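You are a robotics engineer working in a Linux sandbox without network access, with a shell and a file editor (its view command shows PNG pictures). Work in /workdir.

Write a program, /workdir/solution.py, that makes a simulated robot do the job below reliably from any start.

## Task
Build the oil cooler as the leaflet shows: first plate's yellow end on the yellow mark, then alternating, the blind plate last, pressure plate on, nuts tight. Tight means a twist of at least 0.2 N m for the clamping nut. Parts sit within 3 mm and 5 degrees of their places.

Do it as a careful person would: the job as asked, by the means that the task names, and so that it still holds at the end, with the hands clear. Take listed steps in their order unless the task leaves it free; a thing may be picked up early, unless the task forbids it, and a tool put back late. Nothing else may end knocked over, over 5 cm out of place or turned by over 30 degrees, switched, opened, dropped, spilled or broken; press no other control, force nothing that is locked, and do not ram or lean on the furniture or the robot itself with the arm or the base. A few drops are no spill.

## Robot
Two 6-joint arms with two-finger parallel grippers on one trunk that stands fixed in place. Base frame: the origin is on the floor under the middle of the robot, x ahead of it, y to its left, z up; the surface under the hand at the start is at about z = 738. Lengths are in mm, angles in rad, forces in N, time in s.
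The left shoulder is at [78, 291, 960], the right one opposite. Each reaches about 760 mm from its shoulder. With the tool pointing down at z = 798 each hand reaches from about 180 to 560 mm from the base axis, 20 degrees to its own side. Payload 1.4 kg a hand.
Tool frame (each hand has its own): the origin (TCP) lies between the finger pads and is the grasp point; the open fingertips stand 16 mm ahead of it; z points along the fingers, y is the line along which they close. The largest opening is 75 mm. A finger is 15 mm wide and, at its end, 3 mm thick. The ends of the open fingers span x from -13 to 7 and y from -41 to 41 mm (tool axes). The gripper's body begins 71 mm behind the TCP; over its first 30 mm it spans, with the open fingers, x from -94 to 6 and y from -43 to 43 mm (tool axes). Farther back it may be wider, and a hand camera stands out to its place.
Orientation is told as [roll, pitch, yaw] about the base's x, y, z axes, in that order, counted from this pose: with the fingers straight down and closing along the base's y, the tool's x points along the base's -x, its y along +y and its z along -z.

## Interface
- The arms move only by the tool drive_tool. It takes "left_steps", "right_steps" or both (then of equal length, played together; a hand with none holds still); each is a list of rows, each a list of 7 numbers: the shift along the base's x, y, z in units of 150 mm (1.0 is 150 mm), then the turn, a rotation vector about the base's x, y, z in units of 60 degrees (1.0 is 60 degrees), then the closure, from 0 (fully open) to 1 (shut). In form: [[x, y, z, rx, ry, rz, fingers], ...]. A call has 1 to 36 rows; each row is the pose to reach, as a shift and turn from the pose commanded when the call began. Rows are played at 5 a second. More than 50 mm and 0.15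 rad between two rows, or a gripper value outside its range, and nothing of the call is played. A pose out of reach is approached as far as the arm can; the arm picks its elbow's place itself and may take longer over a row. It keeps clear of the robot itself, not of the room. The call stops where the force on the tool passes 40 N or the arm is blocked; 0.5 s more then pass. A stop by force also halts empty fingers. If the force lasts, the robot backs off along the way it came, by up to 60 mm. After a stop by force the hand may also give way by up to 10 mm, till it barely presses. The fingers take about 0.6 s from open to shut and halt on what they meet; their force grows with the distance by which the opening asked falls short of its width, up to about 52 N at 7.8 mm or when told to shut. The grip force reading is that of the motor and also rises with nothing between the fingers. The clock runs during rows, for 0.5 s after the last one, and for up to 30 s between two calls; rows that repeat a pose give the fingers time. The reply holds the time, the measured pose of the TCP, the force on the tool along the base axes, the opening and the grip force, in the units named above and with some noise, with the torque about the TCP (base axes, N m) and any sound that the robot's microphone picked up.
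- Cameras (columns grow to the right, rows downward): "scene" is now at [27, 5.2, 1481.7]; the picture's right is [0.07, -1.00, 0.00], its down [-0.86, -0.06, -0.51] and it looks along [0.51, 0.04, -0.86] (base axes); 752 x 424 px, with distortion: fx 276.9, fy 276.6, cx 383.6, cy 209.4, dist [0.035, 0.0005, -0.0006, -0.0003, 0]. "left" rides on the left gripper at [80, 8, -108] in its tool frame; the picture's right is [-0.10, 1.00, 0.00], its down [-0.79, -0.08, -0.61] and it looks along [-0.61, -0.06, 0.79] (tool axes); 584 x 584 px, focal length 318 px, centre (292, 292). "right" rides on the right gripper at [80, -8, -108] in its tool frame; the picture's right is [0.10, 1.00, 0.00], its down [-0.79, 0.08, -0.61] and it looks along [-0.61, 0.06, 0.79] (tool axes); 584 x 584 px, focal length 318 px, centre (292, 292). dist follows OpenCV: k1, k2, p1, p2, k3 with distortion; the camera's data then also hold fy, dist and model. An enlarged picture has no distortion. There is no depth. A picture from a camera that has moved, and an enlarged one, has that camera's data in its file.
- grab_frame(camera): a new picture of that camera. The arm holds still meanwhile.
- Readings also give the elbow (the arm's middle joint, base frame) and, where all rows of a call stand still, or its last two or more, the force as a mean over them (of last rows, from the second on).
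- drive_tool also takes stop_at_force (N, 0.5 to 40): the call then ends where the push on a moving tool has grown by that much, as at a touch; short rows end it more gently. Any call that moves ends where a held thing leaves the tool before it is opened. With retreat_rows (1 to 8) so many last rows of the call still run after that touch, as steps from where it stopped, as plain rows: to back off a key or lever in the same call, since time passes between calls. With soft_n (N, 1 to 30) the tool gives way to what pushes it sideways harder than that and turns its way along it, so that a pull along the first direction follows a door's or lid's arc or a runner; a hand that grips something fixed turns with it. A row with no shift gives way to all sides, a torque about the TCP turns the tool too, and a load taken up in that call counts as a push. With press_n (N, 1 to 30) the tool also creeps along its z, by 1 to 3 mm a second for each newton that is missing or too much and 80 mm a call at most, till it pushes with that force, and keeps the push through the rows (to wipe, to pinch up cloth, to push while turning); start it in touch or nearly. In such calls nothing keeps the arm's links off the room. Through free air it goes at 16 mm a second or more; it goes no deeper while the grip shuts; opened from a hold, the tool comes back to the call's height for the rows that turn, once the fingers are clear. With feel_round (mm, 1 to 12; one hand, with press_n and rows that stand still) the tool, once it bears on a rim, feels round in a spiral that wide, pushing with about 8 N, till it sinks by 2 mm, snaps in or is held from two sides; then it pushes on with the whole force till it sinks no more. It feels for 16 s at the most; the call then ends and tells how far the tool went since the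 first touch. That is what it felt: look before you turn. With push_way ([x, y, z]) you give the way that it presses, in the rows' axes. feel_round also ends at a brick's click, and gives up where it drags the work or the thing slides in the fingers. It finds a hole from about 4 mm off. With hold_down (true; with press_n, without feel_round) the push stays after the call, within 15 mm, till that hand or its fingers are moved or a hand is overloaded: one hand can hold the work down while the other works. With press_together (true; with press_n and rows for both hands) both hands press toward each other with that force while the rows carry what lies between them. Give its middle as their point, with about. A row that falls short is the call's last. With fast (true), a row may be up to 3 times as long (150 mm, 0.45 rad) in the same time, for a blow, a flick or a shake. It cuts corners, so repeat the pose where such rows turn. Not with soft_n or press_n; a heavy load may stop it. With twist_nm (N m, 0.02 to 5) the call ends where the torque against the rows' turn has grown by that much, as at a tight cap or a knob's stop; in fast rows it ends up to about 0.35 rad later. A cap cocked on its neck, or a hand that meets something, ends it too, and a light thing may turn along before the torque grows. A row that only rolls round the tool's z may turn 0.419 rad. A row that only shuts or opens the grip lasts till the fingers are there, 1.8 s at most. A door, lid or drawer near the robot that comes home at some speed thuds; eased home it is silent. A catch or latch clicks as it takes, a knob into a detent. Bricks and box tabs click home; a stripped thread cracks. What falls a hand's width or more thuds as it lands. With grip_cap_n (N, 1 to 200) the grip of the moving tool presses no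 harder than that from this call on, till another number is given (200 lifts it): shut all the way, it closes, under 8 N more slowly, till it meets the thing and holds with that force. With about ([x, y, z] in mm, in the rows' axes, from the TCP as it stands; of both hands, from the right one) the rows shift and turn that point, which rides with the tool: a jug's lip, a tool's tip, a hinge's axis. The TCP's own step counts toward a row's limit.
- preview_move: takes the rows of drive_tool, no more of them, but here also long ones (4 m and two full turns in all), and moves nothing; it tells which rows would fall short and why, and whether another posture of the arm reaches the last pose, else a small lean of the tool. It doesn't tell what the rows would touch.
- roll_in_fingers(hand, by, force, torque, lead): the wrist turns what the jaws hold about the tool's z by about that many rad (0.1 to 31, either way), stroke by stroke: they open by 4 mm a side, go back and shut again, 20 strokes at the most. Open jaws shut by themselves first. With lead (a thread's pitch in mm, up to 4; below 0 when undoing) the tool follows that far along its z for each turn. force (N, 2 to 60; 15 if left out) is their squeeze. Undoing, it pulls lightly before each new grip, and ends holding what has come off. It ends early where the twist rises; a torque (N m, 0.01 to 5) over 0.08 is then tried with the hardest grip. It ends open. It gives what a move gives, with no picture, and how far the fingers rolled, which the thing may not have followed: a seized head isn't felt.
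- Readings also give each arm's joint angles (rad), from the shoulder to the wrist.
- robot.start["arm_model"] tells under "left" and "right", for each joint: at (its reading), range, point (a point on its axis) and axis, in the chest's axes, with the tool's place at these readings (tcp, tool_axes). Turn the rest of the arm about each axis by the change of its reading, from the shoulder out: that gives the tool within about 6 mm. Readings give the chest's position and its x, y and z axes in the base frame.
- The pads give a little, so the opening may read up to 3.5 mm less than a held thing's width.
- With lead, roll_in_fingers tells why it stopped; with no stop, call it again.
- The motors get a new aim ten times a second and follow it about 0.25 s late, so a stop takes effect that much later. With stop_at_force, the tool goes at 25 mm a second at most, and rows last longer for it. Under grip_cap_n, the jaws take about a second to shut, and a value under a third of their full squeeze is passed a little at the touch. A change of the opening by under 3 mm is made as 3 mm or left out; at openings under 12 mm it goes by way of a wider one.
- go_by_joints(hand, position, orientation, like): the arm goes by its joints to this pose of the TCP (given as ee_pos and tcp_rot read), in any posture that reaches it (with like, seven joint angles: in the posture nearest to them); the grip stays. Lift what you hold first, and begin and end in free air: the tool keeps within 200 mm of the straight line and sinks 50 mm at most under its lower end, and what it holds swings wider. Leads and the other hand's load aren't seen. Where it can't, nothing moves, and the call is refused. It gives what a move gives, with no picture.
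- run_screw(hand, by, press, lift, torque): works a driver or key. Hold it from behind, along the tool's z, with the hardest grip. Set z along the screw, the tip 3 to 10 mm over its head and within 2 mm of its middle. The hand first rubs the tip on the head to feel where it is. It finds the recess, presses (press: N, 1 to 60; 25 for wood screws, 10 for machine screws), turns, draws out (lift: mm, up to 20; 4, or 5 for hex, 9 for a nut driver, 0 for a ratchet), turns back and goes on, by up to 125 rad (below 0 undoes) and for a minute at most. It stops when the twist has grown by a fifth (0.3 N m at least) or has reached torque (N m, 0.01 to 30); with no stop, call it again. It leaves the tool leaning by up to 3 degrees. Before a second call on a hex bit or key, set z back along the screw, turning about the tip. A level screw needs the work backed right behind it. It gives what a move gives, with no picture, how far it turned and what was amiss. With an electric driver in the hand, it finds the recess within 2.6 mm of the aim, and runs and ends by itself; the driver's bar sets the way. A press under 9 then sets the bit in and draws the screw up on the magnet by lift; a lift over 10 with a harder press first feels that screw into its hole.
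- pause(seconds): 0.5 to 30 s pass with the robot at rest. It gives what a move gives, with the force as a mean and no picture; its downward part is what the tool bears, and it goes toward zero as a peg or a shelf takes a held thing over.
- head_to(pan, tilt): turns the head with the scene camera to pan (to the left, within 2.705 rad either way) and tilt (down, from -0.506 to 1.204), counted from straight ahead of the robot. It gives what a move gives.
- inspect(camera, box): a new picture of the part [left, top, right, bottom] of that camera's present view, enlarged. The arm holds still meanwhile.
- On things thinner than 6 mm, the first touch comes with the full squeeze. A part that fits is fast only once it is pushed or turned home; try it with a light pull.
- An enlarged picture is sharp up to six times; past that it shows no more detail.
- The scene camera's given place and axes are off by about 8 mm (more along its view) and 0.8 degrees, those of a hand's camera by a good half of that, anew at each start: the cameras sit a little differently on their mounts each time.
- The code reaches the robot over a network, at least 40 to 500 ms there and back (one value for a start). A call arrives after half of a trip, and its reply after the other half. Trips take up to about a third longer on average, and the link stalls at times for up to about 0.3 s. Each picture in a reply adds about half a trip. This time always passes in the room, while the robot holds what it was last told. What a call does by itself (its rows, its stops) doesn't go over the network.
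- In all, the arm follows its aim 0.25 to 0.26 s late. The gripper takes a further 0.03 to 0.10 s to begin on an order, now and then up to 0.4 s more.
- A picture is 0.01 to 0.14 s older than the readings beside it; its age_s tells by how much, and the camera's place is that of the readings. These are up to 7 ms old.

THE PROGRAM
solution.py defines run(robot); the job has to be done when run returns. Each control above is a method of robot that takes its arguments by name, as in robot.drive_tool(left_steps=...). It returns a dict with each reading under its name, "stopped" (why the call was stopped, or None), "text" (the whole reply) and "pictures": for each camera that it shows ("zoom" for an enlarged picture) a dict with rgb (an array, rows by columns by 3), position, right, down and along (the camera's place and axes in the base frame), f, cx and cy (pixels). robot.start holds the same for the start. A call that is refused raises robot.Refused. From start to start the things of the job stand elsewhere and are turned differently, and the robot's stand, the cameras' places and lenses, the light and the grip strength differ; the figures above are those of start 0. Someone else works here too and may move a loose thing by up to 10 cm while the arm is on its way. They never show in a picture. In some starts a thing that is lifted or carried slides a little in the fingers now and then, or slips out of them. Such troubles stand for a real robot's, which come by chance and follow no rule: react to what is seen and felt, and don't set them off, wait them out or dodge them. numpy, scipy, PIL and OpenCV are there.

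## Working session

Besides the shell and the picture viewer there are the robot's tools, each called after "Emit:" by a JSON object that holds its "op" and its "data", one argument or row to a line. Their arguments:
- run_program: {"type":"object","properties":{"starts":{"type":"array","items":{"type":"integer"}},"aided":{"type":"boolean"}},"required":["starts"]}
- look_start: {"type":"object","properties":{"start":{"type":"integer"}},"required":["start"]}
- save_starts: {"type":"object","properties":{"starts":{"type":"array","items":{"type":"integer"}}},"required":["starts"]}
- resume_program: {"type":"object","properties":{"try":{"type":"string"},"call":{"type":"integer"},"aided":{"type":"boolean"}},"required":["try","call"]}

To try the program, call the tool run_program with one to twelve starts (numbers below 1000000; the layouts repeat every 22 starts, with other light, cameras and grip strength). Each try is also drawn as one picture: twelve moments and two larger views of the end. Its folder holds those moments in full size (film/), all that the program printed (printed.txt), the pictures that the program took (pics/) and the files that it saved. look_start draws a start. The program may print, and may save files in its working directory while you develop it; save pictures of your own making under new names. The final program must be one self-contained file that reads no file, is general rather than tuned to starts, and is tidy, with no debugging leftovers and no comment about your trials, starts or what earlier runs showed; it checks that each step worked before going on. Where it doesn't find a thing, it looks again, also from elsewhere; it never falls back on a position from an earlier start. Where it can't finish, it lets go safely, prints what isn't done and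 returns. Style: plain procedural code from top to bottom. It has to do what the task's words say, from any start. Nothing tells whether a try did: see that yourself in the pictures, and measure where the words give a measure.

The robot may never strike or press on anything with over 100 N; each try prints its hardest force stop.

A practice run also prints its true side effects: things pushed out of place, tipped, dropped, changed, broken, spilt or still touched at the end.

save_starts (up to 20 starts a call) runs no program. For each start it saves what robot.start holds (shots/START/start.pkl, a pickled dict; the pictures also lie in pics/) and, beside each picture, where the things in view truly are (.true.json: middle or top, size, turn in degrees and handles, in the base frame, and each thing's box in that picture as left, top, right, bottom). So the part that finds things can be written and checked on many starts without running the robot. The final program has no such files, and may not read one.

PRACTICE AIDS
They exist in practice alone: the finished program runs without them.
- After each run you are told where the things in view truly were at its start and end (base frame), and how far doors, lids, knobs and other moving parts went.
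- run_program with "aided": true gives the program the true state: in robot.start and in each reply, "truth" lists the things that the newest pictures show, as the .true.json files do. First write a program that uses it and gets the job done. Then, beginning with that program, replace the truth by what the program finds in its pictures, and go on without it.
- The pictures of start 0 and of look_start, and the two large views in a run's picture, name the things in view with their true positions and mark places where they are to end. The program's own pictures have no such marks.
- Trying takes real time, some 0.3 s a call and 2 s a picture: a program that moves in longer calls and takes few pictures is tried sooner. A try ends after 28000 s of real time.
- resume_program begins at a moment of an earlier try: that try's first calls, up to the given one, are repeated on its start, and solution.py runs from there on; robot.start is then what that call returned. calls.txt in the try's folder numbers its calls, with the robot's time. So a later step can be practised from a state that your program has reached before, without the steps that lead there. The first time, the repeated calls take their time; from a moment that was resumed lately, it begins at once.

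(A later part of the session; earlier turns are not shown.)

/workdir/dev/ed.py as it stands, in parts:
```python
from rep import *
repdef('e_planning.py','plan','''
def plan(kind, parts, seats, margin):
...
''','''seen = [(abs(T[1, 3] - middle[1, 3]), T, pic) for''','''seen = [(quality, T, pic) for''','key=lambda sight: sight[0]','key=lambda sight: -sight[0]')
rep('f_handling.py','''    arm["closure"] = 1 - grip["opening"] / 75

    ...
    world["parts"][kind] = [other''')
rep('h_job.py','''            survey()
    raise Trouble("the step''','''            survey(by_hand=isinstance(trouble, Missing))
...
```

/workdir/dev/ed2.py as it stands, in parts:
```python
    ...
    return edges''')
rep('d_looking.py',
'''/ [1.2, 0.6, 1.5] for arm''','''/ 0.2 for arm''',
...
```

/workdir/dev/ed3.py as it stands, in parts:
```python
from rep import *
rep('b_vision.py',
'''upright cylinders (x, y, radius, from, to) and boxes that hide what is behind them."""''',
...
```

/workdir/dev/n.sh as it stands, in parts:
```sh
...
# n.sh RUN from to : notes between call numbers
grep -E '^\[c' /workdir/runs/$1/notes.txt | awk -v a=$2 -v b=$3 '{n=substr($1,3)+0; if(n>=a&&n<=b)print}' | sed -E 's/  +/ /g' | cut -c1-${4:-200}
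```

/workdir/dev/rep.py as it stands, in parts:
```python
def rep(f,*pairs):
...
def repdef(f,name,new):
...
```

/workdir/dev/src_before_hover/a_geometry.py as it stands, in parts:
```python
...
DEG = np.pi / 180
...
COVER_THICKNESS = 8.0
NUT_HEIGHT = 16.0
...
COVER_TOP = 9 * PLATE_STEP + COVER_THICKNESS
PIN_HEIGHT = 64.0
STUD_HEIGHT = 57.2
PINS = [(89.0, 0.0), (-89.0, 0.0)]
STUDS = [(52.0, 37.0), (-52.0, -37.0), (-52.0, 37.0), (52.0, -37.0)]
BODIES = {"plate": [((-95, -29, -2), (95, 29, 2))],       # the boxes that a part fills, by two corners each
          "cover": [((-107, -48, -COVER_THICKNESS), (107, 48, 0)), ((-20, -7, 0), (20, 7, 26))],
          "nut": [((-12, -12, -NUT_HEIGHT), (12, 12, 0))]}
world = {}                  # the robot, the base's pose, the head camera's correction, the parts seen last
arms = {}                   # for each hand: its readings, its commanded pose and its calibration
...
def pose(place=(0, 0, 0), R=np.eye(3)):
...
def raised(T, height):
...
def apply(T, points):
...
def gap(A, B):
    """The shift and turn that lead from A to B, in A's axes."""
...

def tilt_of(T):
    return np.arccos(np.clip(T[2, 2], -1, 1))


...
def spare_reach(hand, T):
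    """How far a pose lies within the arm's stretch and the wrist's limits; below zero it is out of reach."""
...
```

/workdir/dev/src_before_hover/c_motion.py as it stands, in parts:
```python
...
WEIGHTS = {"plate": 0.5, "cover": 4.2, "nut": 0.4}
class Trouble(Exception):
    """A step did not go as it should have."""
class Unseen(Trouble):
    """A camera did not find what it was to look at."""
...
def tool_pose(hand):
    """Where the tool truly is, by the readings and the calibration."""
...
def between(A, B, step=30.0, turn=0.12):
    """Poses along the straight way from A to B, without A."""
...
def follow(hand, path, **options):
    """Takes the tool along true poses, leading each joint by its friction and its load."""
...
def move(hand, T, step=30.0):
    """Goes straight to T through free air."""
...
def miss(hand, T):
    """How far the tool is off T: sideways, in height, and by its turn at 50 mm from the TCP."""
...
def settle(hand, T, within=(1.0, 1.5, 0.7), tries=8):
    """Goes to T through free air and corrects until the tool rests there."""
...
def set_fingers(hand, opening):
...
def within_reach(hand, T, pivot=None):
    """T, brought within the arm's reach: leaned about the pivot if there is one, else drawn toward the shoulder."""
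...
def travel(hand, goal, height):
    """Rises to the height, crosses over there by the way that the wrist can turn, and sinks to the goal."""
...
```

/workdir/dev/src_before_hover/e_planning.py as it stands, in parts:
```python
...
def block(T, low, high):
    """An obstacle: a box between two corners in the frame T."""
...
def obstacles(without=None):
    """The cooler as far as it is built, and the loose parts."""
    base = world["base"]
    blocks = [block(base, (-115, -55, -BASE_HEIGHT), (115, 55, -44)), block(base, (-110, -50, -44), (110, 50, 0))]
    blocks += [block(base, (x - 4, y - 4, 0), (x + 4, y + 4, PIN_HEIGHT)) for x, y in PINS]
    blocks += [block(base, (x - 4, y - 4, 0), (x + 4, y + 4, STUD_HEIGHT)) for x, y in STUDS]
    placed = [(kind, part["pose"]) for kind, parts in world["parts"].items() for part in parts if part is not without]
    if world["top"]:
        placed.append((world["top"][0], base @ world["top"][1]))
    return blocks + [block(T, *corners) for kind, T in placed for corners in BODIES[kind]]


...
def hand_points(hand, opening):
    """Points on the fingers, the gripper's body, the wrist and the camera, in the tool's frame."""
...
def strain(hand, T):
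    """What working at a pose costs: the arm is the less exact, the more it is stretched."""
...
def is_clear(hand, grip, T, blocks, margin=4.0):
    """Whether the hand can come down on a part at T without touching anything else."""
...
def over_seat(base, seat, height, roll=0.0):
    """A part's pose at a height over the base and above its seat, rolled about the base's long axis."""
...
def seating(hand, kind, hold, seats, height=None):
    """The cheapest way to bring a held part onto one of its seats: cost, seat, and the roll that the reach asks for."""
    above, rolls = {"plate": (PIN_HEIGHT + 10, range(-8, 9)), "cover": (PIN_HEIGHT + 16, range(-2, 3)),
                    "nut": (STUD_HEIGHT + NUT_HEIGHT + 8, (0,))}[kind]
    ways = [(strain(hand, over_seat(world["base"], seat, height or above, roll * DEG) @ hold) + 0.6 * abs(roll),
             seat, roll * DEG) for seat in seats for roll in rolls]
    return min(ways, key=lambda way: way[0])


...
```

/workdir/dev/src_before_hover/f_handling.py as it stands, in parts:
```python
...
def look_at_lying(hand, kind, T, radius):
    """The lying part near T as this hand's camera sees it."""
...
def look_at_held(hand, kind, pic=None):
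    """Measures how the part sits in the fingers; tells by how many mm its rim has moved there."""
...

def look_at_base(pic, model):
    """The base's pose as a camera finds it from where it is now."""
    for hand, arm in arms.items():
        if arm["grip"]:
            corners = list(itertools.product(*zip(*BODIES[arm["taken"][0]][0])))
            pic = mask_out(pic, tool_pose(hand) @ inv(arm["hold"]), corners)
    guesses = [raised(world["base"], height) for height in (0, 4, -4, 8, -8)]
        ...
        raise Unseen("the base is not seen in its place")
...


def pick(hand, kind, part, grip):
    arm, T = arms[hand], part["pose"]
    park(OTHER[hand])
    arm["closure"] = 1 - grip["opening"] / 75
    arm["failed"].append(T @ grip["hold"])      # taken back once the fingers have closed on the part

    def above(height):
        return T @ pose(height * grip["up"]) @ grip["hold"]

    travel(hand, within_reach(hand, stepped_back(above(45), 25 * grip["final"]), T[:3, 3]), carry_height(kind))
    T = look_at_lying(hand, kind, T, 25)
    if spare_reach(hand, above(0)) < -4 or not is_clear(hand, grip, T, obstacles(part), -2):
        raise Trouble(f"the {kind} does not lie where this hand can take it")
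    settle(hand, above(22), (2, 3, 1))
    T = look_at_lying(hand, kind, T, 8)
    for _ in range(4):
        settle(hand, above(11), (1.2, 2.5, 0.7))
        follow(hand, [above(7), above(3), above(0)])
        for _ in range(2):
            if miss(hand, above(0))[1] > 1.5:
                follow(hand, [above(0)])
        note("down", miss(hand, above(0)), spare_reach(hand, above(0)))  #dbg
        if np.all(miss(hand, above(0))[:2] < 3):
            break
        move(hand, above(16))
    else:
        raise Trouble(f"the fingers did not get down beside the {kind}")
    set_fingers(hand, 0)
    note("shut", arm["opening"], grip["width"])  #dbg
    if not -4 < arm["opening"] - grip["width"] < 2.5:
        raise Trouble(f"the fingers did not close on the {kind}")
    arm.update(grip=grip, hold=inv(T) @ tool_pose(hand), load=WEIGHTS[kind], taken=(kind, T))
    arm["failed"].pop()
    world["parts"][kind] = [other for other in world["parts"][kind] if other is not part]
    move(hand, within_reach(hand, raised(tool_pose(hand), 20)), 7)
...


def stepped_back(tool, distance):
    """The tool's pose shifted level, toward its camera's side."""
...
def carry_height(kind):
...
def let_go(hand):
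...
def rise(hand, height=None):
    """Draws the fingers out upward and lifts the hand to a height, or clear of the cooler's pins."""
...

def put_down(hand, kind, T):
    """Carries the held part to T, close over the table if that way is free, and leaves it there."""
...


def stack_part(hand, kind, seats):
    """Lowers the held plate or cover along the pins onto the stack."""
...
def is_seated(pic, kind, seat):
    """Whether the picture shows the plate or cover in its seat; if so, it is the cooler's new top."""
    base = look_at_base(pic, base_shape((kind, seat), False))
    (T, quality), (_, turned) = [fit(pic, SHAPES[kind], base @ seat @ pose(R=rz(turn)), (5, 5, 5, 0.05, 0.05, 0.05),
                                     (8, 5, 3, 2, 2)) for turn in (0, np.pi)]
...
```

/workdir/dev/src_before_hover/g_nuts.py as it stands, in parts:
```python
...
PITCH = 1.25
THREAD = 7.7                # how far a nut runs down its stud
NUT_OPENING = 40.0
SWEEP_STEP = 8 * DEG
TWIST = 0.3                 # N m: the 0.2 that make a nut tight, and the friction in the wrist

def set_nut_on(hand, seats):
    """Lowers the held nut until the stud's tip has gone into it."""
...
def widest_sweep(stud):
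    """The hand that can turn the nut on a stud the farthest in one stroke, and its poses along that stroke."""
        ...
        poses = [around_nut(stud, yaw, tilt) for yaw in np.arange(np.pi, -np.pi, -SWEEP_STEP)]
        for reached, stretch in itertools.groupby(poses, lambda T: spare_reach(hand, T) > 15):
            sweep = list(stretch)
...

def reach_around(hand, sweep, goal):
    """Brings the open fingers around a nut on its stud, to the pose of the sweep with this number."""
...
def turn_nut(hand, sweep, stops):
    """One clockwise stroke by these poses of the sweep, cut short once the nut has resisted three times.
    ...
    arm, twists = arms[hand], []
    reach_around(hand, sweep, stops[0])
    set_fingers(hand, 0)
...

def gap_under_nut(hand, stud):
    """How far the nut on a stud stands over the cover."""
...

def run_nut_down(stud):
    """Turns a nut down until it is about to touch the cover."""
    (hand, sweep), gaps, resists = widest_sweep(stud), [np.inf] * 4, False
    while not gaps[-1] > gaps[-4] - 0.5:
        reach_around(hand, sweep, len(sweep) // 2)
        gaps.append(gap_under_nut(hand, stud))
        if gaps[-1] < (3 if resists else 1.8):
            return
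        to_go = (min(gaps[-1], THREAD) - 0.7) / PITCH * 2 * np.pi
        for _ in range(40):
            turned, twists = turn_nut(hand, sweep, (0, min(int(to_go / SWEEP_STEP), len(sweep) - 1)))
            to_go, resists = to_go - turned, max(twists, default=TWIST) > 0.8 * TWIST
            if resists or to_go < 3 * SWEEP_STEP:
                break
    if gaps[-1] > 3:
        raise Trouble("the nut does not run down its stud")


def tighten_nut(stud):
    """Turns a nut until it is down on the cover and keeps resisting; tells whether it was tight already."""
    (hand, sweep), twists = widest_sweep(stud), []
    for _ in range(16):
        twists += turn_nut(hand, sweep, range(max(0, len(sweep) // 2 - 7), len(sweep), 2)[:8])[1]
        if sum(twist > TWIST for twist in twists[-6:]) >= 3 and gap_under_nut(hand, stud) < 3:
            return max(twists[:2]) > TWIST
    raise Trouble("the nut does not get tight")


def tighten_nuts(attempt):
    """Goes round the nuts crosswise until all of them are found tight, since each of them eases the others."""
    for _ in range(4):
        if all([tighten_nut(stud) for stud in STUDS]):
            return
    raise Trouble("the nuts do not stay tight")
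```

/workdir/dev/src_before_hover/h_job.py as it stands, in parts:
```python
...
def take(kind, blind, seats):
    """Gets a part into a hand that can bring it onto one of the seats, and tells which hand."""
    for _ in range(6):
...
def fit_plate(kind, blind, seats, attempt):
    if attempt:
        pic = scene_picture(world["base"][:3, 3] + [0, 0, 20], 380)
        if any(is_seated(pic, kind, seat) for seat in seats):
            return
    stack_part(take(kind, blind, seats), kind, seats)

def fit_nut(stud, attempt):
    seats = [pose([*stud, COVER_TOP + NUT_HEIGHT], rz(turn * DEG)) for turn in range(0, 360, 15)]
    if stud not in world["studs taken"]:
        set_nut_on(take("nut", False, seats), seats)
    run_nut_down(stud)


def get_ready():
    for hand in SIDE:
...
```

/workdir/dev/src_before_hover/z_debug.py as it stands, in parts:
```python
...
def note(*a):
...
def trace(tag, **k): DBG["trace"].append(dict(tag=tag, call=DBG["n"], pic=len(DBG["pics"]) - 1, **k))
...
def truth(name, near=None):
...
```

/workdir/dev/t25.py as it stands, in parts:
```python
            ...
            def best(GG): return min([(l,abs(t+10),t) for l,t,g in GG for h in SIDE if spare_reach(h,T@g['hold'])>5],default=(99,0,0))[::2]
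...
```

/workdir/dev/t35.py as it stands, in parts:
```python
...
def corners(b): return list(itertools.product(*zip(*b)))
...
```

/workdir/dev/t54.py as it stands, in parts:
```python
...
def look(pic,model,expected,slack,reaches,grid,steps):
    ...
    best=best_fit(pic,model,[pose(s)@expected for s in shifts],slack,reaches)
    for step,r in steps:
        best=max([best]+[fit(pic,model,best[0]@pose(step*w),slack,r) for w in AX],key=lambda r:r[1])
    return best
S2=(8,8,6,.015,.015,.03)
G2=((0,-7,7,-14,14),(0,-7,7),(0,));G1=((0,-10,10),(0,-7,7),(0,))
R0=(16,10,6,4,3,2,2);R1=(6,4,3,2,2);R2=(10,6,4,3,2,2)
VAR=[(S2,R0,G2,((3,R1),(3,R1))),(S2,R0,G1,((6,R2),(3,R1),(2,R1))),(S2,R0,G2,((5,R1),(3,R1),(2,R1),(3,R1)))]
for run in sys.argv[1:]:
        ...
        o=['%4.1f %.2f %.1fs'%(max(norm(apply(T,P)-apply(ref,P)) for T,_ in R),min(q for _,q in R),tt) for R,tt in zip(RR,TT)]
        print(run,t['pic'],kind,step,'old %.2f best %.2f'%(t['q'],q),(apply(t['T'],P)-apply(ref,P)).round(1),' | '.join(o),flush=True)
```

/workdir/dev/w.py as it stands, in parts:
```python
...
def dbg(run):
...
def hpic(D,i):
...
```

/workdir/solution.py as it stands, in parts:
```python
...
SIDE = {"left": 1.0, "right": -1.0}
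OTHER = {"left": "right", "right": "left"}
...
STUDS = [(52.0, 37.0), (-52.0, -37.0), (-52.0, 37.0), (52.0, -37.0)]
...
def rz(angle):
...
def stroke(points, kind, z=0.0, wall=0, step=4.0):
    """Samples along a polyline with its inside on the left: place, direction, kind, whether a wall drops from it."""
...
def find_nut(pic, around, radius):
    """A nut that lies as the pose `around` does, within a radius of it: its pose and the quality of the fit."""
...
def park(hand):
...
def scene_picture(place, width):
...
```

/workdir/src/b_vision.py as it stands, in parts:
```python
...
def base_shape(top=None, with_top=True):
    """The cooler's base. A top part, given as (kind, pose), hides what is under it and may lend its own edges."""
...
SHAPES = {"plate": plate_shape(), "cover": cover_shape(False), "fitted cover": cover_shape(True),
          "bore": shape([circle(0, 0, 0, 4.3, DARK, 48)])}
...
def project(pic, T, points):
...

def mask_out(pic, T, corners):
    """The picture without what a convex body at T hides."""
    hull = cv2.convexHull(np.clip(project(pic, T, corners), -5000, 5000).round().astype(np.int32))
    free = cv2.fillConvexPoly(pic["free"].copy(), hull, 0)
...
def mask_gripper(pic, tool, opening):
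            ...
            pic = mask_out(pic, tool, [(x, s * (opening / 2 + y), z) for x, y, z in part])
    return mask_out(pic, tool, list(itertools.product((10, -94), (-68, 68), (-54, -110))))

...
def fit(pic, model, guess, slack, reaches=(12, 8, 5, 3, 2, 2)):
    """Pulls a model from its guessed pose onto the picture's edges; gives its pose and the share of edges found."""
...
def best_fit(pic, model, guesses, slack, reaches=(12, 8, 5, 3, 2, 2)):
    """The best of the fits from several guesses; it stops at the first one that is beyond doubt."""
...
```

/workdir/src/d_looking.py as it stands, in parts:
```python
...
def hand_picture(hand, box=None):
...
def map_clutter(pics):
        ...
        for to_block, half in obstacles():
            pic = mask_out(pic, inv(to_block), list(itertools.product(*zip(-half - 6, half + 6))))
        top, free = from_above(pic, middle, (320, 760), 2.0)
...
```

View /workdir/dev/a.png

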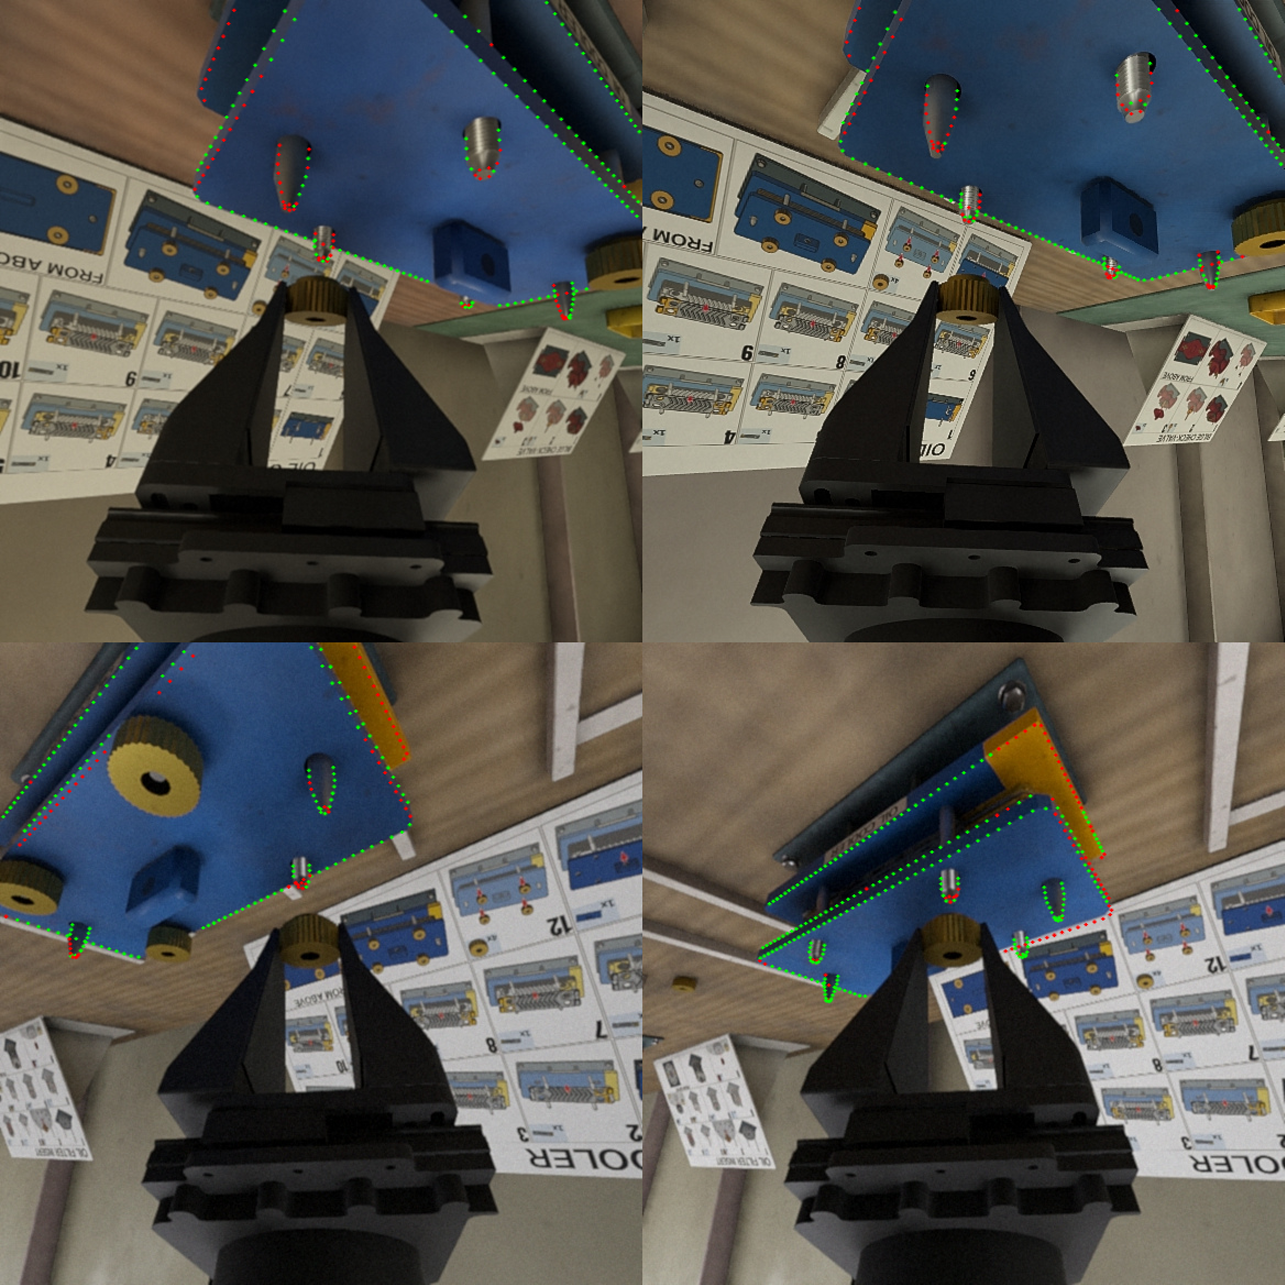

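```bash
cd /workdir/dev && python - <<'EOF'
s=open('t54.py').read()
s=s.replace("    for step,r in steps:\n","    model=base_shape(TOP,False);best=fit(pic,model,best[0],slack,(8,6,4,3,2,2))\n    for step,r in steps:\n")
s=s.replace("VAR=[(S2,R0,G2,((3,R1),(3,R1))),(S2,R0,G1,((6,R2),(3,R1),(2,R1))),(S2,R0,G2,((5,R1),(3,R1),(2,R1),(3,R1)))]","TOP=('cover',pose([0,0,COVER_TOP]));G3=((0,-6,6,-12,12,-18,18),(0,-6,6),(0,));VAR=[(S2,R0,G3,()),(S2,(16,10,6,4),G3,()),(S2,(24,16,10,6,4),G3,()),(S2,(24,16,10,6,4),G3,((2,R1),))]")
s=s.replace("(apply(t['T'],P)-apply(ref,P)).round(1),","(apply(t['T'],P)-apply(ref,P)).round(1),(gap(ref@TOP[1],fit(pic,SHAPES['cover'],ref@TOP[1],(2,2,2,.01,.01,.02),(8,5,3,2,2))[0])*[1,1,1,57,57,57]).round(1),")
open('t55.py','w').write(s)
EOF
(python t55.py 029_start12 029_start7 028_start8 > /tmp/a.txt &  python t55.py 029_start5 029_start9 029_start10 > /tmp/b.txt; wait); cat /tmp/a.txt /tmp/b.txt | sed 's/0.._start//; s/ [01].[0-9]s//g'
```

```text
12 174 seat 11 old 0.51 best 0.82 [-0.3  1.  -1.5] [ 0.1 -0.5 -0.6  0.   0.3  0.2]  0.1 0.79 |  0.1 0.79 |  0.1 0.79 |  0.0 0.82
12 245 nut 11 old 0.81 best 0.88 [ 0.4 -0.4 -1.1] [-0.4 -0.6 -1.1 -0.2  0.   0.1]  0.0 0.87 |  0.0 0.87 |  0.0 0.87 |  0.0 0.87
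12 287 nut 12 old 0.68 best 0.89 [ 0.5 -0.1 -0.8] [ 0.2 -0.5 -0.8  0.1  0.1  0.1]  0.1 0.89 |  0.0 0.89 |  0.0 0.89 |  0.1 0.89
12 386 nut 13 old 0.64 best 0.84 [0.3 0.1 0. ] [ 0.2 -0.5 -0.3  0.3  0.   0.1]  0.0 0.84 |  0.0 0.84 |  0.1 0.84 |  0.0 0.84
7 117 seat 11 old 0.87 best 0.90 [ 0.1 -0.1 -0. ] [ 0.6 -0.3 -0.6  0.   0.3 -0.2]  0.0 0.88 |  0.0 0.88 |  0.0 0.88 |  0.0 0.90
7 184 nut 11 old 0.82 best 0.97 [ 0.7  0.5 -1.6] [ 0.4 -0.5 -1.3 -0.1  0.3 -0.4]  0.0 0.96 |  0.0 0.95 |  0.0 0.96 |  0.0 0.97
7 195 nut 12 old 0.64 best 0.82 [ 0.1  0.1 -1.1] [ 0.4 -0.3 -1.   0.  -0.2 -0.2]  0.1 0.80 |  0.1 0.80 |  0.1 0.80 |  0.0 0.81
7 394 nut 13 old 0.70 best 1.00 [ 0.1 -0.1 -1.2] [ 0.4  0.2 -0.4 -0.2 -0.1 -0. ]  5.9 0.77 |  5.8 0.77 |  0.3 1.00 |  0.3 1.00
7 506 nut 14 old 0.47 best 0.83 [-0.6  0.8 -0.3] [ 0.9  1.1  0.  -0.   0.4 -0.5]  0.1 0.83 |  1.2 0.75 |  0.7 0.74 |  0.1 0.79
8 109 seat 11 old 0.83 best 0.83 [-0.1 -0.  -0.1] [-0.3  0.5 -1.3 -0.1  0.6  0.1]  0.0 0.81 |  0.0 0.80 |  0.0 0.80 |  0.0 0.82
8 114 nut 11 old 0.82 best 0.90 [ 0.4  0.7 -2.4] [ 0.4  0.4 -1.1  0.2  0.3 -0.2]  0.0 0.89 |  0.0 0.89 |  0.0 0.89 |  0.0 0.90
8 125 nut 12 old 0.60 best 0.79 [-0.3  1.  -1.5] [ 0.5  0.4 -1.1  0.  -0.2  0. ]  0.1 0.78 |  0.1 0.78 |  0.1 0.78 |  0.1 0.78
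8 136 nut 13 old 0.71 best 0.95 [ 0.1 -0.  -0.8] [ 0.1  0.3 -0.3  0.1 -0.   0. ]  0.0 0.94 |  0.0 0.95 |  0.0 0.95 |  0.0 0.95
8 147 nut 14 old 0.63 best 0.87 [ 0.1  0.3 -1.9] [ 0.4  0.  -1.7  0.   0.1 -0.2]  0.1 0.87 |  0.1 0.87 |  0.1 0.87 |  0.2 0.87
5 113 seat 11 old 0.95 best 0.88 [-0.   0.1  0. ] [ 0.2  0.2 -0.1 -0.   0.5 -0.2]  0.0 0.87 |  0.0 0.87 |  0.0 0.87 |  0.0 0.87
5 200 nut 11 old 0.67 best 0.76 [ 1.2 -0.3 -2.5] [-0.4  0.1 -1.4  0.2  0.1 -0.4]  0.0 0.76 |  0.0 0.75 |  0.0 0.75 |  0.1 0.75
5 211 nut 12 old 0.64 best 0.77 [-0.3 -0.3 -1.2] [-0.1  0.2 -0.9 -0.3 -0.4 -0.1]  4.1 0.34 |  5.1 0.28 |  3.6 0.28 |  1.2 0.68
5 222 nut 13 old 0.68 best 0.90 [ 0.6 -0.6 -2.3] [-0.3  1.1 -0.4 -0.1 -0.1  0. ]  0.5 0.86 |  0.2 0.86 |  0.2 0.86 |  0.0 0.89
5 274 nut 14 old 0.49 best 0.74 [-0.8  1.5 -0.8] [-0.2  0.9 -0.1  0.   0.3 -0. ]  3.1 0.61 |  2.8 0.61 |  2.7 0.62 |  0.3 0.72
9 117 seat 11 old 1.00 best 0.95 [-0.  0.  0.] [ 0.2 -0.2 -1.   0.   0.4  0. ]  0.0 0.95 |  0.1 0.95 |  0.1 0.95 |  0.1 0.95
9 166 nut 11 old 0.82 best 0.93 [ 0.6  0.9 -1.9] [ 0.7 -0.4 -1.2 -0.   0.4 -0.1]  0.0 0.92 |  0.0 0.92 |  0.0 0.92 |  0.0 0.93
9 177 nut 12 old 0.52 best 0.69 [ 0.3  0.7 -1.3] [ 0.6 -0.3 -1.   0.1 -0.2  0. ]  4.1 0.46 |  4.2 0.42 |  0.0 0.69 |  0.0 0.69
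9 188 nut 13 old 0.74 best 0.95 [-0.1  0.1  0. ] [ 0.6 -0.2 -0.3 -0.1  0.1  0. ]  0.0 0.94 |  0.0 0.94 |  0.0 0.95 |  0.0 0.95
9 208 nut 14 old 0.59 best 0.88 [ 0.7  0.9 -0.8] [ 0.7 -0.7 -0.1  0.2  0.8 -0. ]  0.1 0.88 |  0.1 0.86 |  0.1 0.86 |  0.1 0.87
10 121 seat 11 old 0.81 best 0.80 [0.  0.1 0.1] [-0.9  0.7 -1.4 -0.1  0.6 -0.1]  0.1 0.77 |  0.0 0.76 |  0.1 0.76 |  0.0 0.79
10 155 nut 11 old 0.70 best 0.89 [ 0.1  0.1 -2.1] [-0.2  0.4 -1.5 -0.1  0.2 -0.3]  0.1 0.88 |  0.1 0.88 |  0.1 0.88 |  0.0 0.89
10 166 nut 12 old 0.55 best 0.79 [-0.7 -0.5 -1. ] [-0.1  0.6 -1.  -0.1 -0.2 -0. ]  4.8 0.47 |  4.7 0.48 |  0.7 0.65 |  0.0 0.78
10 177 nut 13 old 0.69 best 0.89 [ 0.3 -0.2 -0.1] [-0.2 -0.5 -0.7  0.1 -0.3  0.4]  0.0 0.88 |  0.0 0.88 |  0.0 0.88 |  0.0 0.89
10 197 nut 14 old 0.61 best 0.79 [-0.1 -0.4 -0.3] [-0.5 -0.  -0.4 -0.1 -0.1  0.3]  0.0 0.78 |  0.0 0.78 |  0.0 0.78 |  0.0 0.78
```

```bash
cd /workdir/dev && cat > ed4.py <<'EOF'
from rep import *
F='f_handling.py'
repdef(F,'look_at_base','''
def look_at_base(pic, near, top):
    """The base's pose as a camera finds it from where it is now: roughly with the top part's help, then without."""
    for hand, arm in arms.items():
        if arm["grip"]:
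            pic = mask_out(pic, tool_pose(hand) @ inv(arm["hold"]), corners(*BODIES[arm["taken"][0]][0]))
    slack, model = (8, 8, 6, 0.015, 0.015, 0.03), base_shape(top, False)
    shifts = sorted(itertools.product(range(-18, 19, 6), (-6, 0, 6), (0,)), key=norm)
    base, _ = best_fit(pic, base_shape(top), [pose(shift) @ near for shift in shifts], slack, (24, 16, 10, 6, 4))
    base, _ = fit(pic, model, base, slack, (8, 6, 4, 3, 2, 2))
    shifts = 2 * np.vstack([np.zeros(3), np.eye(3), -np.eye(3)])
    base, quality = best_fit(pic, model, [base @ pose(shift) for shift in shifts], slack, (6, 4, 3, 2, 2))
    note("base", gap(world["base"], base) * [1, 1, 1, 57, 57, 57], quality)  #dbg
    trace("base", T=base, cam=pic["pose"], near=near, top=top, taken=list(world["studs taken"]), q=quality)  #dbg
    if quality < 0.5:
        raise Unseen("the base is not seen in its place")
    return base


def home_in(hand, T, tool, look):
    """Takes the tool to its pose in the frame of a thing near T, and looks until it is there. Gives the thing's pose.

    What is found that way holds in that posture, however far the arm lies off its readings."""
    for _ in range(4):
        settle(hand, within_reach(hand, T @ tool), (2, 3, 1))
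        T = look(T)
        if miss(hand, T @ tool)[0] < 3.5:
            break
    return T


def sight_seat(hand, kind, grip, seats):
    """The base's pose as the empty hand sees it from where it will hold a part over its seat, hiding the base."""
    def look(near):
        return look_at_base(hand_picture(hand), near, world["top"])

    _, seat, roll = seating(hand, kind, grip["hold"], seats)
    tool = over_seat(pose(), seat, ON_TIPS[kind] + 5, roll) @ grip["hold"]
    travel(hand, within_reach(hand, raised(world["base"] @ tool, 40)), carry_height(kind))
    return home_in(hand, look(world["base"]), tool, look)
''')
repdef(F,'pick','''
def pick(hand, kind, part, grip):
    arm, T = arms[hand], part["pose"]
    arm["failed"].append(T @ grip["hold"])      # taken back once the fingers have closed on the part

    def above(height):
        return T @ pose(height * grip["up"]) @ grip["hold"]

    travel(hand, within_reach(hand, stepped_back(above(45), 25 * grip["final"]), T[:3, 3]), carry_height(kind))
    T = look_at_lying(hand, kind, T, 28)
    if spare_reach(hand, above(0)) < -4 or not is_clear(hand, grip, T, obstacles(part), -2):
        raise Trouble(f"the {kind} does not lie where this hand can take it")
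    for _ in range(4):
        T = home_in(hand, T, inv(T) @ above(22), lambda near: look_at_lying(hand, kind, near, 12))
        settle(hand, above(11), (1.2, 2.5, 0.7))
        follow(hand, [above(7), above(3), above(0)])
        for _ in range(2):
            if miss(hand, above(0))[1] > 1.5:
                follow(hand, [above(0)])
        note("down", miss(hand, above(0)), spare_reach(hand, above(0)))  #dbg
        if np.all(miss(hand, above(0))[:2] < 3):
            break
    else:
        raise Trouble(f"the fingers did not get down beside the {kind}")
    set_fingers(hand, 0)
    note("shut", arm["opening"], grip["width"])  #dbg
    if not -4 < arm["opening"] - grip["width"] < 2.5:
        raise Trouble(f"the fingers did not close on the {kind}")
    arm.update(grip=grip, hold=inv(T) @ tool_pose(hand), load=WEIGHTS[kind], taken=(kind, T))
    arm["failed"].pop()
    world["parts"][kind] = [other for other in world["parts"][kind] if other is not part]
    move(hand, within_reach(hand, raised(tool_pose(hand), 20)), 7)
    look_at_held(hand, kind)
''')
repdef(F,'stack_part','''
def stack_part(hand, base, kind, seats):
    """Lowers the held plate or cover along the pins onto the stack."""
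    arm, on_tips = arms[hand], ON_TIPS[kind]
    _, seat, roll = seating(hand, kind, arm["hold"], seats)

    def tool_at(height):
        return pose([shift, 0, 0]) @ over_seat(base, seat, height, roll) @ arm["hold"]

    for shift in (0, 0, 3, -3):
        travel(hand, within_reach(hand, tool_at(on_tips + 16)), carry_height(kind))
        look_at_held(hand, kind)
        settle(hand, tool_at(on_tips + 5), (0.9, 2.5, 0.5))
        note("hover", miss(hand, tool_at(on_tips + 5)), spare_reach(hand, tool_at(on_tips + 5)), roll / DEG, shift)  #dbg
        follow(hand, [tool_at(height) for height in on_tips - np.arange(0, 17, 4)])
        moved = look_at_held(hand, kind)
        note("on pins", moved, gap(over_seat(base, seat, on_tips - 16, roll), tool_pose(hand) @ inv(arm["hold"])) * [1, 1, 1, 57, 57, 57])  #dbg
        if moved < 5 and miss(hand, tool_at(on_tips - 16))[1] < 7:
            break
    else:
        raise Trouble(f"the {kind} does not go onto the pins")
    on_pins, roll = tool_at(on_tips - 16), seating(hand, kind, arm["hold"], [seat], seat[2, 3] + 8)[2]
    tips = apply(inv(base) @ tool_at(0), hand_points(hand, arm["grip"]["opening"]))[:, 2].min()
    lowest = seat[2, 3] + max(-3, -1 - tips)
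    follow(hand, between(on_pins, tool_at(lowest), 7))
    note("low", lowest - seat[2, 3], miss(hand, tool_at(lowest)))  #dbg
    let_go(hand)
    rise(hand)
    move(hand, within_reach(hand, raised(stepped_back(tool_pose(hand), 70), 20)))
    if not is_seated(hand_picture(hand), kind, seat):
        raise Trouble(f"the {kind} is not in its seat")
''')
rep(F,'''    base = look_at_base(pic, base_shape((kind, seat), False))
''','''    try:
        base = look_at_base(pic, world["base"], (kind, seat))
    except Unseen:
        return False
''')
rep('a_geometry.py','''PINS = [''','''ON_TIPS = {"plate": PIN_HEIGHT + 2, "cover": PIN_HEIGHT + COVER_THICKNESS, "nut": STUD_HEIGHT + NUT_HEIGHT}
PINS = [''','''def tilt_of(T):''','''def corners(low, high):
    return list(itertools.product(*zip(low, high)))


def tilt_of(T):''')
rep('d_looking.py','list(itertools.product(*zip(-half - 6, half + 6)))','corners(-half - 6, half + 6)')
rep('b_vision.py','list(itertools.product((10, -94), (-68, 68), (-54, -110)))','corners((-94, -68, -110), (10, 68, -54))',
'''def mask_out(pic, T, corners):''','''def mask_out(pic, T, points):''','project(pic, T, corners), -5000','project(pic, T, points), -5000')
rep('e_planning.py','[block(T, *corners) for kind, T in placed for corners in BODIES[kind]]','[block(T, *box) for kind, T in placed for box in BODIES[kind]]',
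'''    above, rolls = {"plate": (PIN_HEIGHT + 10, range(-8, 9)), "cover": (PIN_HEIGHT + 16, range(-2, 3)),
                    "nut": (STUD_HEIGHT + NUT_HEIGHT + 8, (0,))}[kind]
    ways = [(strain(hand, over_seat(world["base"], seat, height or above, roll * DEG) @ hold) + 0.6 * abs(roll),
             seat, roll * DEG) for seat in seats for roll in rolls]''',
'''    most, height = {"plate": 8, "cover": 2, "nut": 0}[kind], height or ON_TIPS[kind] + 8
    ways = [(strain(hand, over_seat(world["base"], seat, height, roll * DEG) @ hold) + 0.6 * abs(roll),
             seat, roll * DEG) for seat in seats for roll in range(-most, most + 1)]''')
G='g_nuts.py'
repdef(G,'set_nut_on','''
def set_nut_on(hand, base, seats):
    """Lowers the held nut until the stud's tip has gone into it."""
    arm, on_tip = arms[hand], ON_TIPS["nut"]
    _, seat, _ = seating(hand, "nut", arm["hold"], seats)

    def tool_at(height):
        return over_seat(base, seat, height) @ arm["hold"]

    travel(hand, within_reach(hand, tool_at(on_tip + 12)), carry_height("nut"))
    for _ in range(8):
        look_at_held(hand, "nut")
        with contextlib.suppress(Unseen):
            base = look_at_base(hand_picture(hand), base, world["top"])
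        nut = inv(base) @ tool_pose(hand) @ inv(arm["hold"])
        note("nut at", nut[:3, 3] - [*seat[:2, 3], on_tip], truth("nut", tool_pose(hand)[:3, 3]))  #dbg
        if nut[2, 3] < on_tip - 3 and norm((nut - seat)[:2, 3]) < 4:
            let_go(hand)
            return
        if nut[2, 3] < on_tip + 6:
            move(hand, raised(tool_pose(hand), on_tip + 8 - nut[2, 3]))
        settle(hand, tool_at(on_tip + 4), (0.8, 2, 0.7))
        follow(hand, [tool_at(on_tip - depth) for depth in (0, 3, 6, 9)])
    raise Trouble("the nut does not go onto its stud")
''')
EOF
python ed4.py; grep -E 'nut at|GAP' ../runs/029_start{7,9,10}/notes.txt ../runs/028_start8/notes.txt | cut -d/ -f3- | sed 's/notes.txt//; s/  */ /g' | cut -c1-130 | grep -B1 GAP | grep 'nut at'; ./n.sh 029_start10 700 1100 130 | grep -v base | head -70
```

```text
029_start7/:[c485 p186 1141s] nut at [-0.72 0.33 -5.12] (((497.00, 52.00, 842.00), -126.00, 0))
029_start7/:[c565 p197 1310s] nut at [ 1.58 -0.62 -5.56] (((577.00, -47.00, 842.00), -67.00, 0))
029_start7/:[c961 p396 2353s] nut at [-2.32 0.03 -5.06] (((503.00, -51.00, 842.00), -146.00, 0))
029_start7/:[c1215 p508 3018s] nut at [ 0.83 -0.75 -3.72] (((571.00, 57.00, 845.00), 10.00, 2))
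029_start9/:[c492 p168 960s] nut at [-1.22 0.13 -4.94] (((484.00, 115.00, 852.00), -128.00, 0))
029_start9/:[c561 p179 1130s] nut at [ 0.85 -1.5 -5.59] (((565.00, 17.00, 852.00), -31.00, 0))
029_start9/:[c683 p190 1352s] nut at [ 0.37 -1.13 -7.02] (((492.00, 11.00, 852.00), -34.00, 0))
029_start9/:[c787 p210 1523s] nut at [-1.16 0.08 -6.14] (((557.00, 121.00, 852.00), 61.00, 0))
029_start10/:[c455 p157 938s] nut at [-0.7 -0.92 -5.17] (((473.00, 180.00, 846.00), -113.00, 0))
029_start10/:[c517 p168 1095s] nut at [-0.47 -0.74 -4.73] (((556.00, 83.00, 846.00), -45.00, 0))
029_start10/:[c613 p179 1310s] nut at [ 0.98 -0.39 -6.4 ] (((482.00, 77.00, 846.00), -55.00, 0))
029_start10/:[c693 p199 1459s] nut at [ 0.13 -0.82 -6.3 ] (((547.00, 186.00, 846.00), 65.00, 0))
028_start8/:[c335 p116 481s] nut at [-1.72 -1.26 -5.44] (((455.00, 129.00, 843.00), -104.00, 0))
028_start8/:[c402 p127 620s] nut at [ 1.41 -0.64 -4.89] (((537.00, 31.00, 843.00), -88.00, 0))
028_start8/:[c491 p138 819s] nut at [ 0.41 -0. -5.29] (((463.00, 25.00, 843.00), -24.00, 0))
028_start8/:[c566 p149 990s] nut at [-0.88 -1.27 -6.28] (((529.00, 135.00, 843.00), -104.00, 0))
[c700 p201 1469s] stroke 159.93 [0.08] 51.10
[c704 p201 1479s] stroke 159.85 [0.06] 51.10
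[c708 p201 1489s] stroke 160.23 [0.06] 51.20
[c712 p201 1497s] stroke 160.13 [0.08] 51.10
[c716 p201 1506s] stroke 160.10 [0.05] 50.60
[c720 p201 1516s] stroke 160.12 [0.05] 51.00
[c724 p201 1524s] stroke 160.18 [0.04] 51.20
[c728 p201 1533s] stroke 159.90 [0.03] 51.00
[c732 p201 1544s] stroke 159.83 [0.05] 50.70
[c736 p201 1555s] stroke 160.35 [0.08] 51.60
[c740 p201 1567s] stroke 159.97 [0.03] 50.80
[c744 p201 1574s] stroke 31.97 [0.04] 51.10
[c750 p203 1579s] GAP [ 0.02 -0.93 0.66 -0.1 -0.1 0. ] 1.00 (((547.00, 186.00, 840.00), 77.00, 0))
[c750 p203 1579s] CHECKPOINT 15
[c762 p203 1598s] stroke 111.32 [0.03 0.08 0.06 0.03 0.05 0.08 0.09] 50.70
[c772 p203 1617s] stroke 111.97 [0.05 0.06 0.07 0.06 0.05 0.07 0.08] 51.30
[c782 p203 1647s] stroke 110.18 [0.05 0.05 0.05 0.15 0.18 0.29 0.33] 50.80
[c789 p203 1668s] stroke 62.13 [0.27 0.44 0.51 0.38] 50.60
[c792 p205 1673s] GAP [-0.71 -1.76 -1.88 0.41 0.09 0. ] 0.90 (((473.00, 180.00, 839.00), -178.00, 0))
[c805 p205 1702s] stroke 112.62 [0.08 0.06 0.07 0.06 0.05 0.07 0.06] 50.80
[c815 p205 1740s] stroke 111.55 [0.14 0.1 0.18 0.15 0.18 0.27 0.17] 51.50
[c824 p205 1783s] stroke 93.97 [0.3 0.6 0.26 0.4 0.26 0.41] 50.70
[c827 p207 1788s] GAP [-0.2 0.04 0.05 -0.39 -0.91 -0. ] 0.92 (((556.00, 83.00, 839.00), -48.00, 0))
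[c841 p207 1812s] stroke 111.59 [0.04 0.11 0.1 0.06 0.11 0.06 0.06] 51.00
[c851 p207 1833s] stroke 111.85 [0.06 0.1 0.06 0.06 0.03 0.09 0.08] 51.00
[c861 p207 1854s] stroke 112.39 [0.04 0.06 0.08 0.05 0.05 0.06 0.05] 51.10
[c871 p207 1876s] stroke 111.75 [0.08 0.06 0.04 0.09 0.05 0.04 0.09] 50.70
[c881 p207 1895s] stroke 112.00 [0.05 0.07 0.05 0.04 0.06 0.11 0.09] 51.00
[c891 p207 1930s] stroke 110.96 [0.05 0.1 0.29 0.55 0.24 0.53 0.16] 51.00
[c898 p207 1963s] stroke 61.71 [0.37 0.32 0.25 0.39] 51.10
[c901 p209 1968s] GAP [-0.96 -0.76 -0.85 0.16 -0.28 0. ] 0.86 (((482.00, 77.00, 839.00), -115.00, 0))
[c914 p209 1991s] stroke 111.86 [0.06 0.06 0.04 0.1 0.05 0.09 0.05] 51.10
[c924 p209 2012s] stroke 112.13 [0.06 0.07 0.02 0.08 0.05 0.1 0.12] 50.70
[c934 p209 2032s] stroke 111.72 [0.09 0.08 0.05 0.08 0.05 0.06 0.05] 50.60
[c944 p209 2074s] stroke 110.09 [0.04 0.23 0.09 0.38 0.43 0.25 0.39] 51.30
[c947 p211 2080s] GAP [-3.88 -0.31 -0.18 -0.21 0.09 0. ] 0.87 (((547.00, 186.00, 839.00), 53.00, 0))
[c957 p211 2114s] stroke 78.77 [0.16 0.42 0.17 0.42 0.33] 51.10
[c960 p213 2119s] GAP [-2.43 -0.66 -0.42 0.14 0.39 -0. ] 0.86 (((473.00, 180.00, 839.00), -178.00, 0))
[c969 p213 2144s] stroke 46.11 [0.46 0.33 0.51] 50.90
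[c972 p215 2149s] GAP [ 0.97 -0.66 0.06 0.38 -0.19 -0. ] 1.00 (((556.00, 83.00, 839.00), -61.00, 0))
[c981 p215 2174s] stroke 45.58 [0.41 0.37 0.33] 50.80
[c984 p217 2179s] GAP [-0.6 -0.93 -0.78 0.5 -0.21 -0. ] 0.88 (((482.00, 77.00, 839.00), -116.00, 0))
[c995 p217 2216s] stroke 77.05 [0.51 0.29 0.42 0.24 0.52] 51.00
[c996 p217 2223s] STOPPED left time_s: 1876.3
[c998 p219 2225s] GAP [-1.79 -0.6 -2.8 -0.17 0.29 -0. ] 0.88 (((547.00, 186.00, 839.00), 46.00, 0))
[c998 p219 2225s] CHECKPOINT 16
[c1003 p220 2232s] FINAL (((514.00, 132.00, 797.00), -85.00, 0), ((514.00, 132.00, 789.00), -85.00, 0), ((515.00, 131.00, 793.00),
[c1003 p220 2232s] END 1887.10
```

```bash
cd /workdir/dev && cat > ed5.py <<'EOF'
from rep import *
G='g_nuts.py'
rep(G,'spare_reach(hand, T) > 15','spare_reach(hand, T) > 18')
repdef(G,'reach_around','''
def approach_nut(stud, height):
    """Brings the open fingers around the nut on a stud; gives the hand and its poses along a stroke."""
    hand, sweep = widest_sweep(stud)
    nut, over = raised(world["base"] @ nut_seat(stud), height), raised(sweep[len(sweep) // 2], height + 26)
    make_ready(hand, NUT_OPENING)
    travel(hand, within_reach(hand, over), carry_height("nut"))
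    seen = home_in(hand, nut, inv(nut) @ over, lambda near: look_at_lying(hand, "nut", near, 22))
    sweep = [pose((seen - nut)[:3, 3]) @ T for T in sweep]
    settle(hand, raised(sweep[len(sweep) // 2], height + 18), (2, 3, 1))
    move(hand, sweep[len(sweep) // 2], 8)
    return hand, sweep


def swing(hand, sweep, goal):
    """Turns the open fingers about the nut, to the pose of the sweep with this number."""
    nearest = int(np.argmin([norm(gap(T, tool_pose(hand))[3:]) for T in sweep]))
    if nearest != goal:
        follow(hand, sweep[goal:nearest:2 * np.sign(nearest - goal)][::-1], fast=True)
    settle(hand, sweep[goal], (2, 2.5, 1), 3)
''')
rep(G,'    reach_around(hand, sweep, stops[0])','    swing(hand, sweep, stops[0])',
'''def set_nut_on(''','''def nut_seat(stud, turn=0.0):
    return pose([*stud, COVER_TOP + NUT_HEIGHT], rz(turn))


def set_nut_on(''')
repdef(G,'gap_under_nut','''
def gap_under_nut(pic, stud):
    """How far the nut on a stud stands over the cover: where the line of sight to it meets the stud's axis."""
    seat = look_at_base(pic, world["base"], world["top"]) @ nut_seat(stud)
    T, quality = max((find_nut(pic, raised(seat, height), 3) for height in (0, 4, 8)), key=lambda nut: nut[1])
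    eye, nut = apply(inv(seat), [pic["pose"][:3, 3], T[:3, 3]])
    sight = (nut - eye) / norm((nut - eye)[:2])
    on_axis = nut - sight * (nut[:2] @ sight[:2])
    note("GAP", on_axis, quality, truth("nut", seat[:3, 3]))  #dbg
    if quality < 0.6 or norm(on_axis[:2]) > 4:
        raise Trouble("the nut is not seen on its stud")
    return on_axis[2]
''')
repdef(G,'run_nut_down','''
def run_nut_down(stud):
    """Turns a nut down until it is about to touch the cover."""
    before = [np.inf] * 3
    while (height := gap_under_nut(cooler_picture(), stud)) > 1.5:
        if height > before[-3] - 0.5:
            raise Trouble("the nut does not run down its stud")
        before.append(height)
        hand, sweep = approach_nut(stud, height)
        to_go = min(height, THREAD) / PITCH * 2 * np.pi
        for _ in range(40):
            turned, twists = turn_nut(hand, sweep, (0, min(int(to_go / SWEEP_STEP), len(sweep) - 1)))
            to_go -= turned
            if max(twists, default=TWIST) > 0.8 * TWIST or to_go < 3 * SWEEP_STEP:
                break
''')
repdef(G,'tighten_nut','''
def tighten_nut(stud):
    """Turns a nut until it keeps resisting; tells whether it was tight already."""
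    (hand, sweep), twists = approach_nut(stud, 0), []
    for _ in range(20):
        twists += turn_nut(hand, sweep, range(max(0, len(sweep) // 2 - 7), len(sweep), 2)[:8])[1]
        if sum(twist > TWIST for twist in twists[-6:]) >= 3:
            return max(twists[:2]) > TWIST
    raise Trouble("the nut does not get tight")
''')
repdef(G,'tighten_nuts','''
def tighten_nuts(attempt):
    """Goes round the nuts crosswise until all of them are found tight, since each of them eases the others."""
    for stud in STUDS if attempt else ():
        fit_nut(stud, attempt)
    if not any(all([tighten_nut(stud) for stud in STUDS]) for _ in range(4)):
        raise Trouble("the nuts do not stay tight")
    pic = cooler_picture()
    if max(gap_under_nut(pic, stud) for stud in STUDS) > 1.5:
        raise Trouble("a nut is not down on the pressure plate")
''') if 0 else None
s=open('/workdir/src/g_nuts.py').read()
s=s[:s.index('def tighten_nuts')].rstrip('\n')+'\n'
open('/workdir/src/g_nuts.py','w').write(s)
H='h_job.py'
rep(H,'''def get_ready():''','''def tighten_nuts(attempt):
    """Goes round the nuts crosswise until all of them are found tight, since each of them eases the others."""
    for stud in STUDS if attempt else ():
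        fit_nut(stud, attempt)
    if not any(all([tighten_nut(stud) for stud in STUDS]) for _ in range(4)):
        raise Trouble("the nuts do not stay tight")
    pic = cooler_picture()
    if max(gap_under_nut(pic, stud) for stud in STUDS) > 1.5:
        raise Trouble("a nut is not down on the pressure plate")


def get_ready():''',
'''and tells which hand."""''','''; gives that hand and the base as it sees it."""''',
'''one of the seats, ; gives''','''one of the seats; gives''',
'''        pick(hand, kind, part, grip)
        if rest is None:
            return hand
''','''        make_ready(hand, grip["opening"])
        base = sight_seat(hand, kind, grip, seats) if rest is None else None
        pick(hand, kind, part, grip)
        if rest is None:
            return hand, base
''',
'''        pic = scene_picture(world["base"][:3, 3] + [0, 0, 20], 380)
''','''        pic = cooler_picture()
''',
'stack_part(take(','stack_part(*take(',
'''    seats = [pose([*stud, COVER_TOP + NUT_HEIGHT], rz(turn * DEG)) for turn in range(0, 360, 15)]''',
'''    seats = [nut_seat(stud, turn * DEG) for turn in range(0, 360, 15)]''',
'''        set_nut_on(take("nut", False, seats), seats)
''','''        set_nut_on(*take("nut", False, seats), seats)
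        world["studs taken"].append(stud)
''')
rep('f_handling.py','''def put_down(''','''def withdraw(hand):
    rise(hand)
    park(hand)


def make_ready(hand, opening):
    """Gives a hand the room to work; its fingers take this opening as it moves on."""
    withdraw(OTHER[hand])
    rise(hand)
    arms[hand]["closure"] = 1 - opening / 75


def cooler_picture():
    for hand in SIDE:
        withdraw(hand)
    return scene_picture(world["base"][:3, 3] + [0, 0, 20], 380)


def put_down(''')
rep(H,'''            rise(hand)
            park(hand)
''','''            withdraw(hand)
''')
EOF
python ed5.py; cat > t56.py <<'EOF'
from w import *
def truth(*a): pass
def note(*a): out.append('%.2f'%a[2])
for run in sys.argv[1:]:
    D=dbg(run);world.update(D['world']);B=world['base'];last=-99;n=0;arms.update(D['arms'])
    for i,p in enumerate(D['pics']):
        if p['cam']!='scene' or i<last+60 or p['f']<1200 or not p['truth']: continue
        nuts=[t for t in p['truth'] if 'nut' in t['name'] and t['centre'][2]>B[2,3]+40]
        if not nuts: continue
        pic=hpic(D,i)
        if norm(project(pic,B,[0,0,40])-[376,212])>190: continue
        last=i
        tr={s:[t for t in nuts if norm(np.array(t['centre'][:2])-(B@nut_seat(s))[:2,3])<20] for s in STUDS}
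        world['studs taken']=[s for s in STUDS if tr[s]];out=[]
        for s in world['studs taken']: out.append('%.1f (%d %d) |'%(gap_under_nut(pic,s),tr[s][0]['centre'][2],tr[s][0]['yaw']))
        print(run,i,*out)
EOF
python t56.py 029_start5 029_start7 029_start12 029_start9; cd .. && ./build.sh && python -m pyflakes solution.py
```

```text
Traceback (most recent call last):
  File "/workdir/dev/t56.py", line 15, in <module>
    for s in world['studs taken']: out.append('%.1f (%d %d) |'%(gap_under_nut(pic,s),tr[s][0]['centre'][2],tr[s][0]['yaw']))
                                                                ~~~~~~~~~~~~~^^^^^^^
  File "/workdir/src/g_nuts.py", line 112, in gap_under_nut
    note("GAP", on_axis, quality, truth("nut", seat[:3, 3]))  #dbg
                                  ^^^^^
NameError: name 'truth' is not defined
python3.13: No module named pyflakes
```

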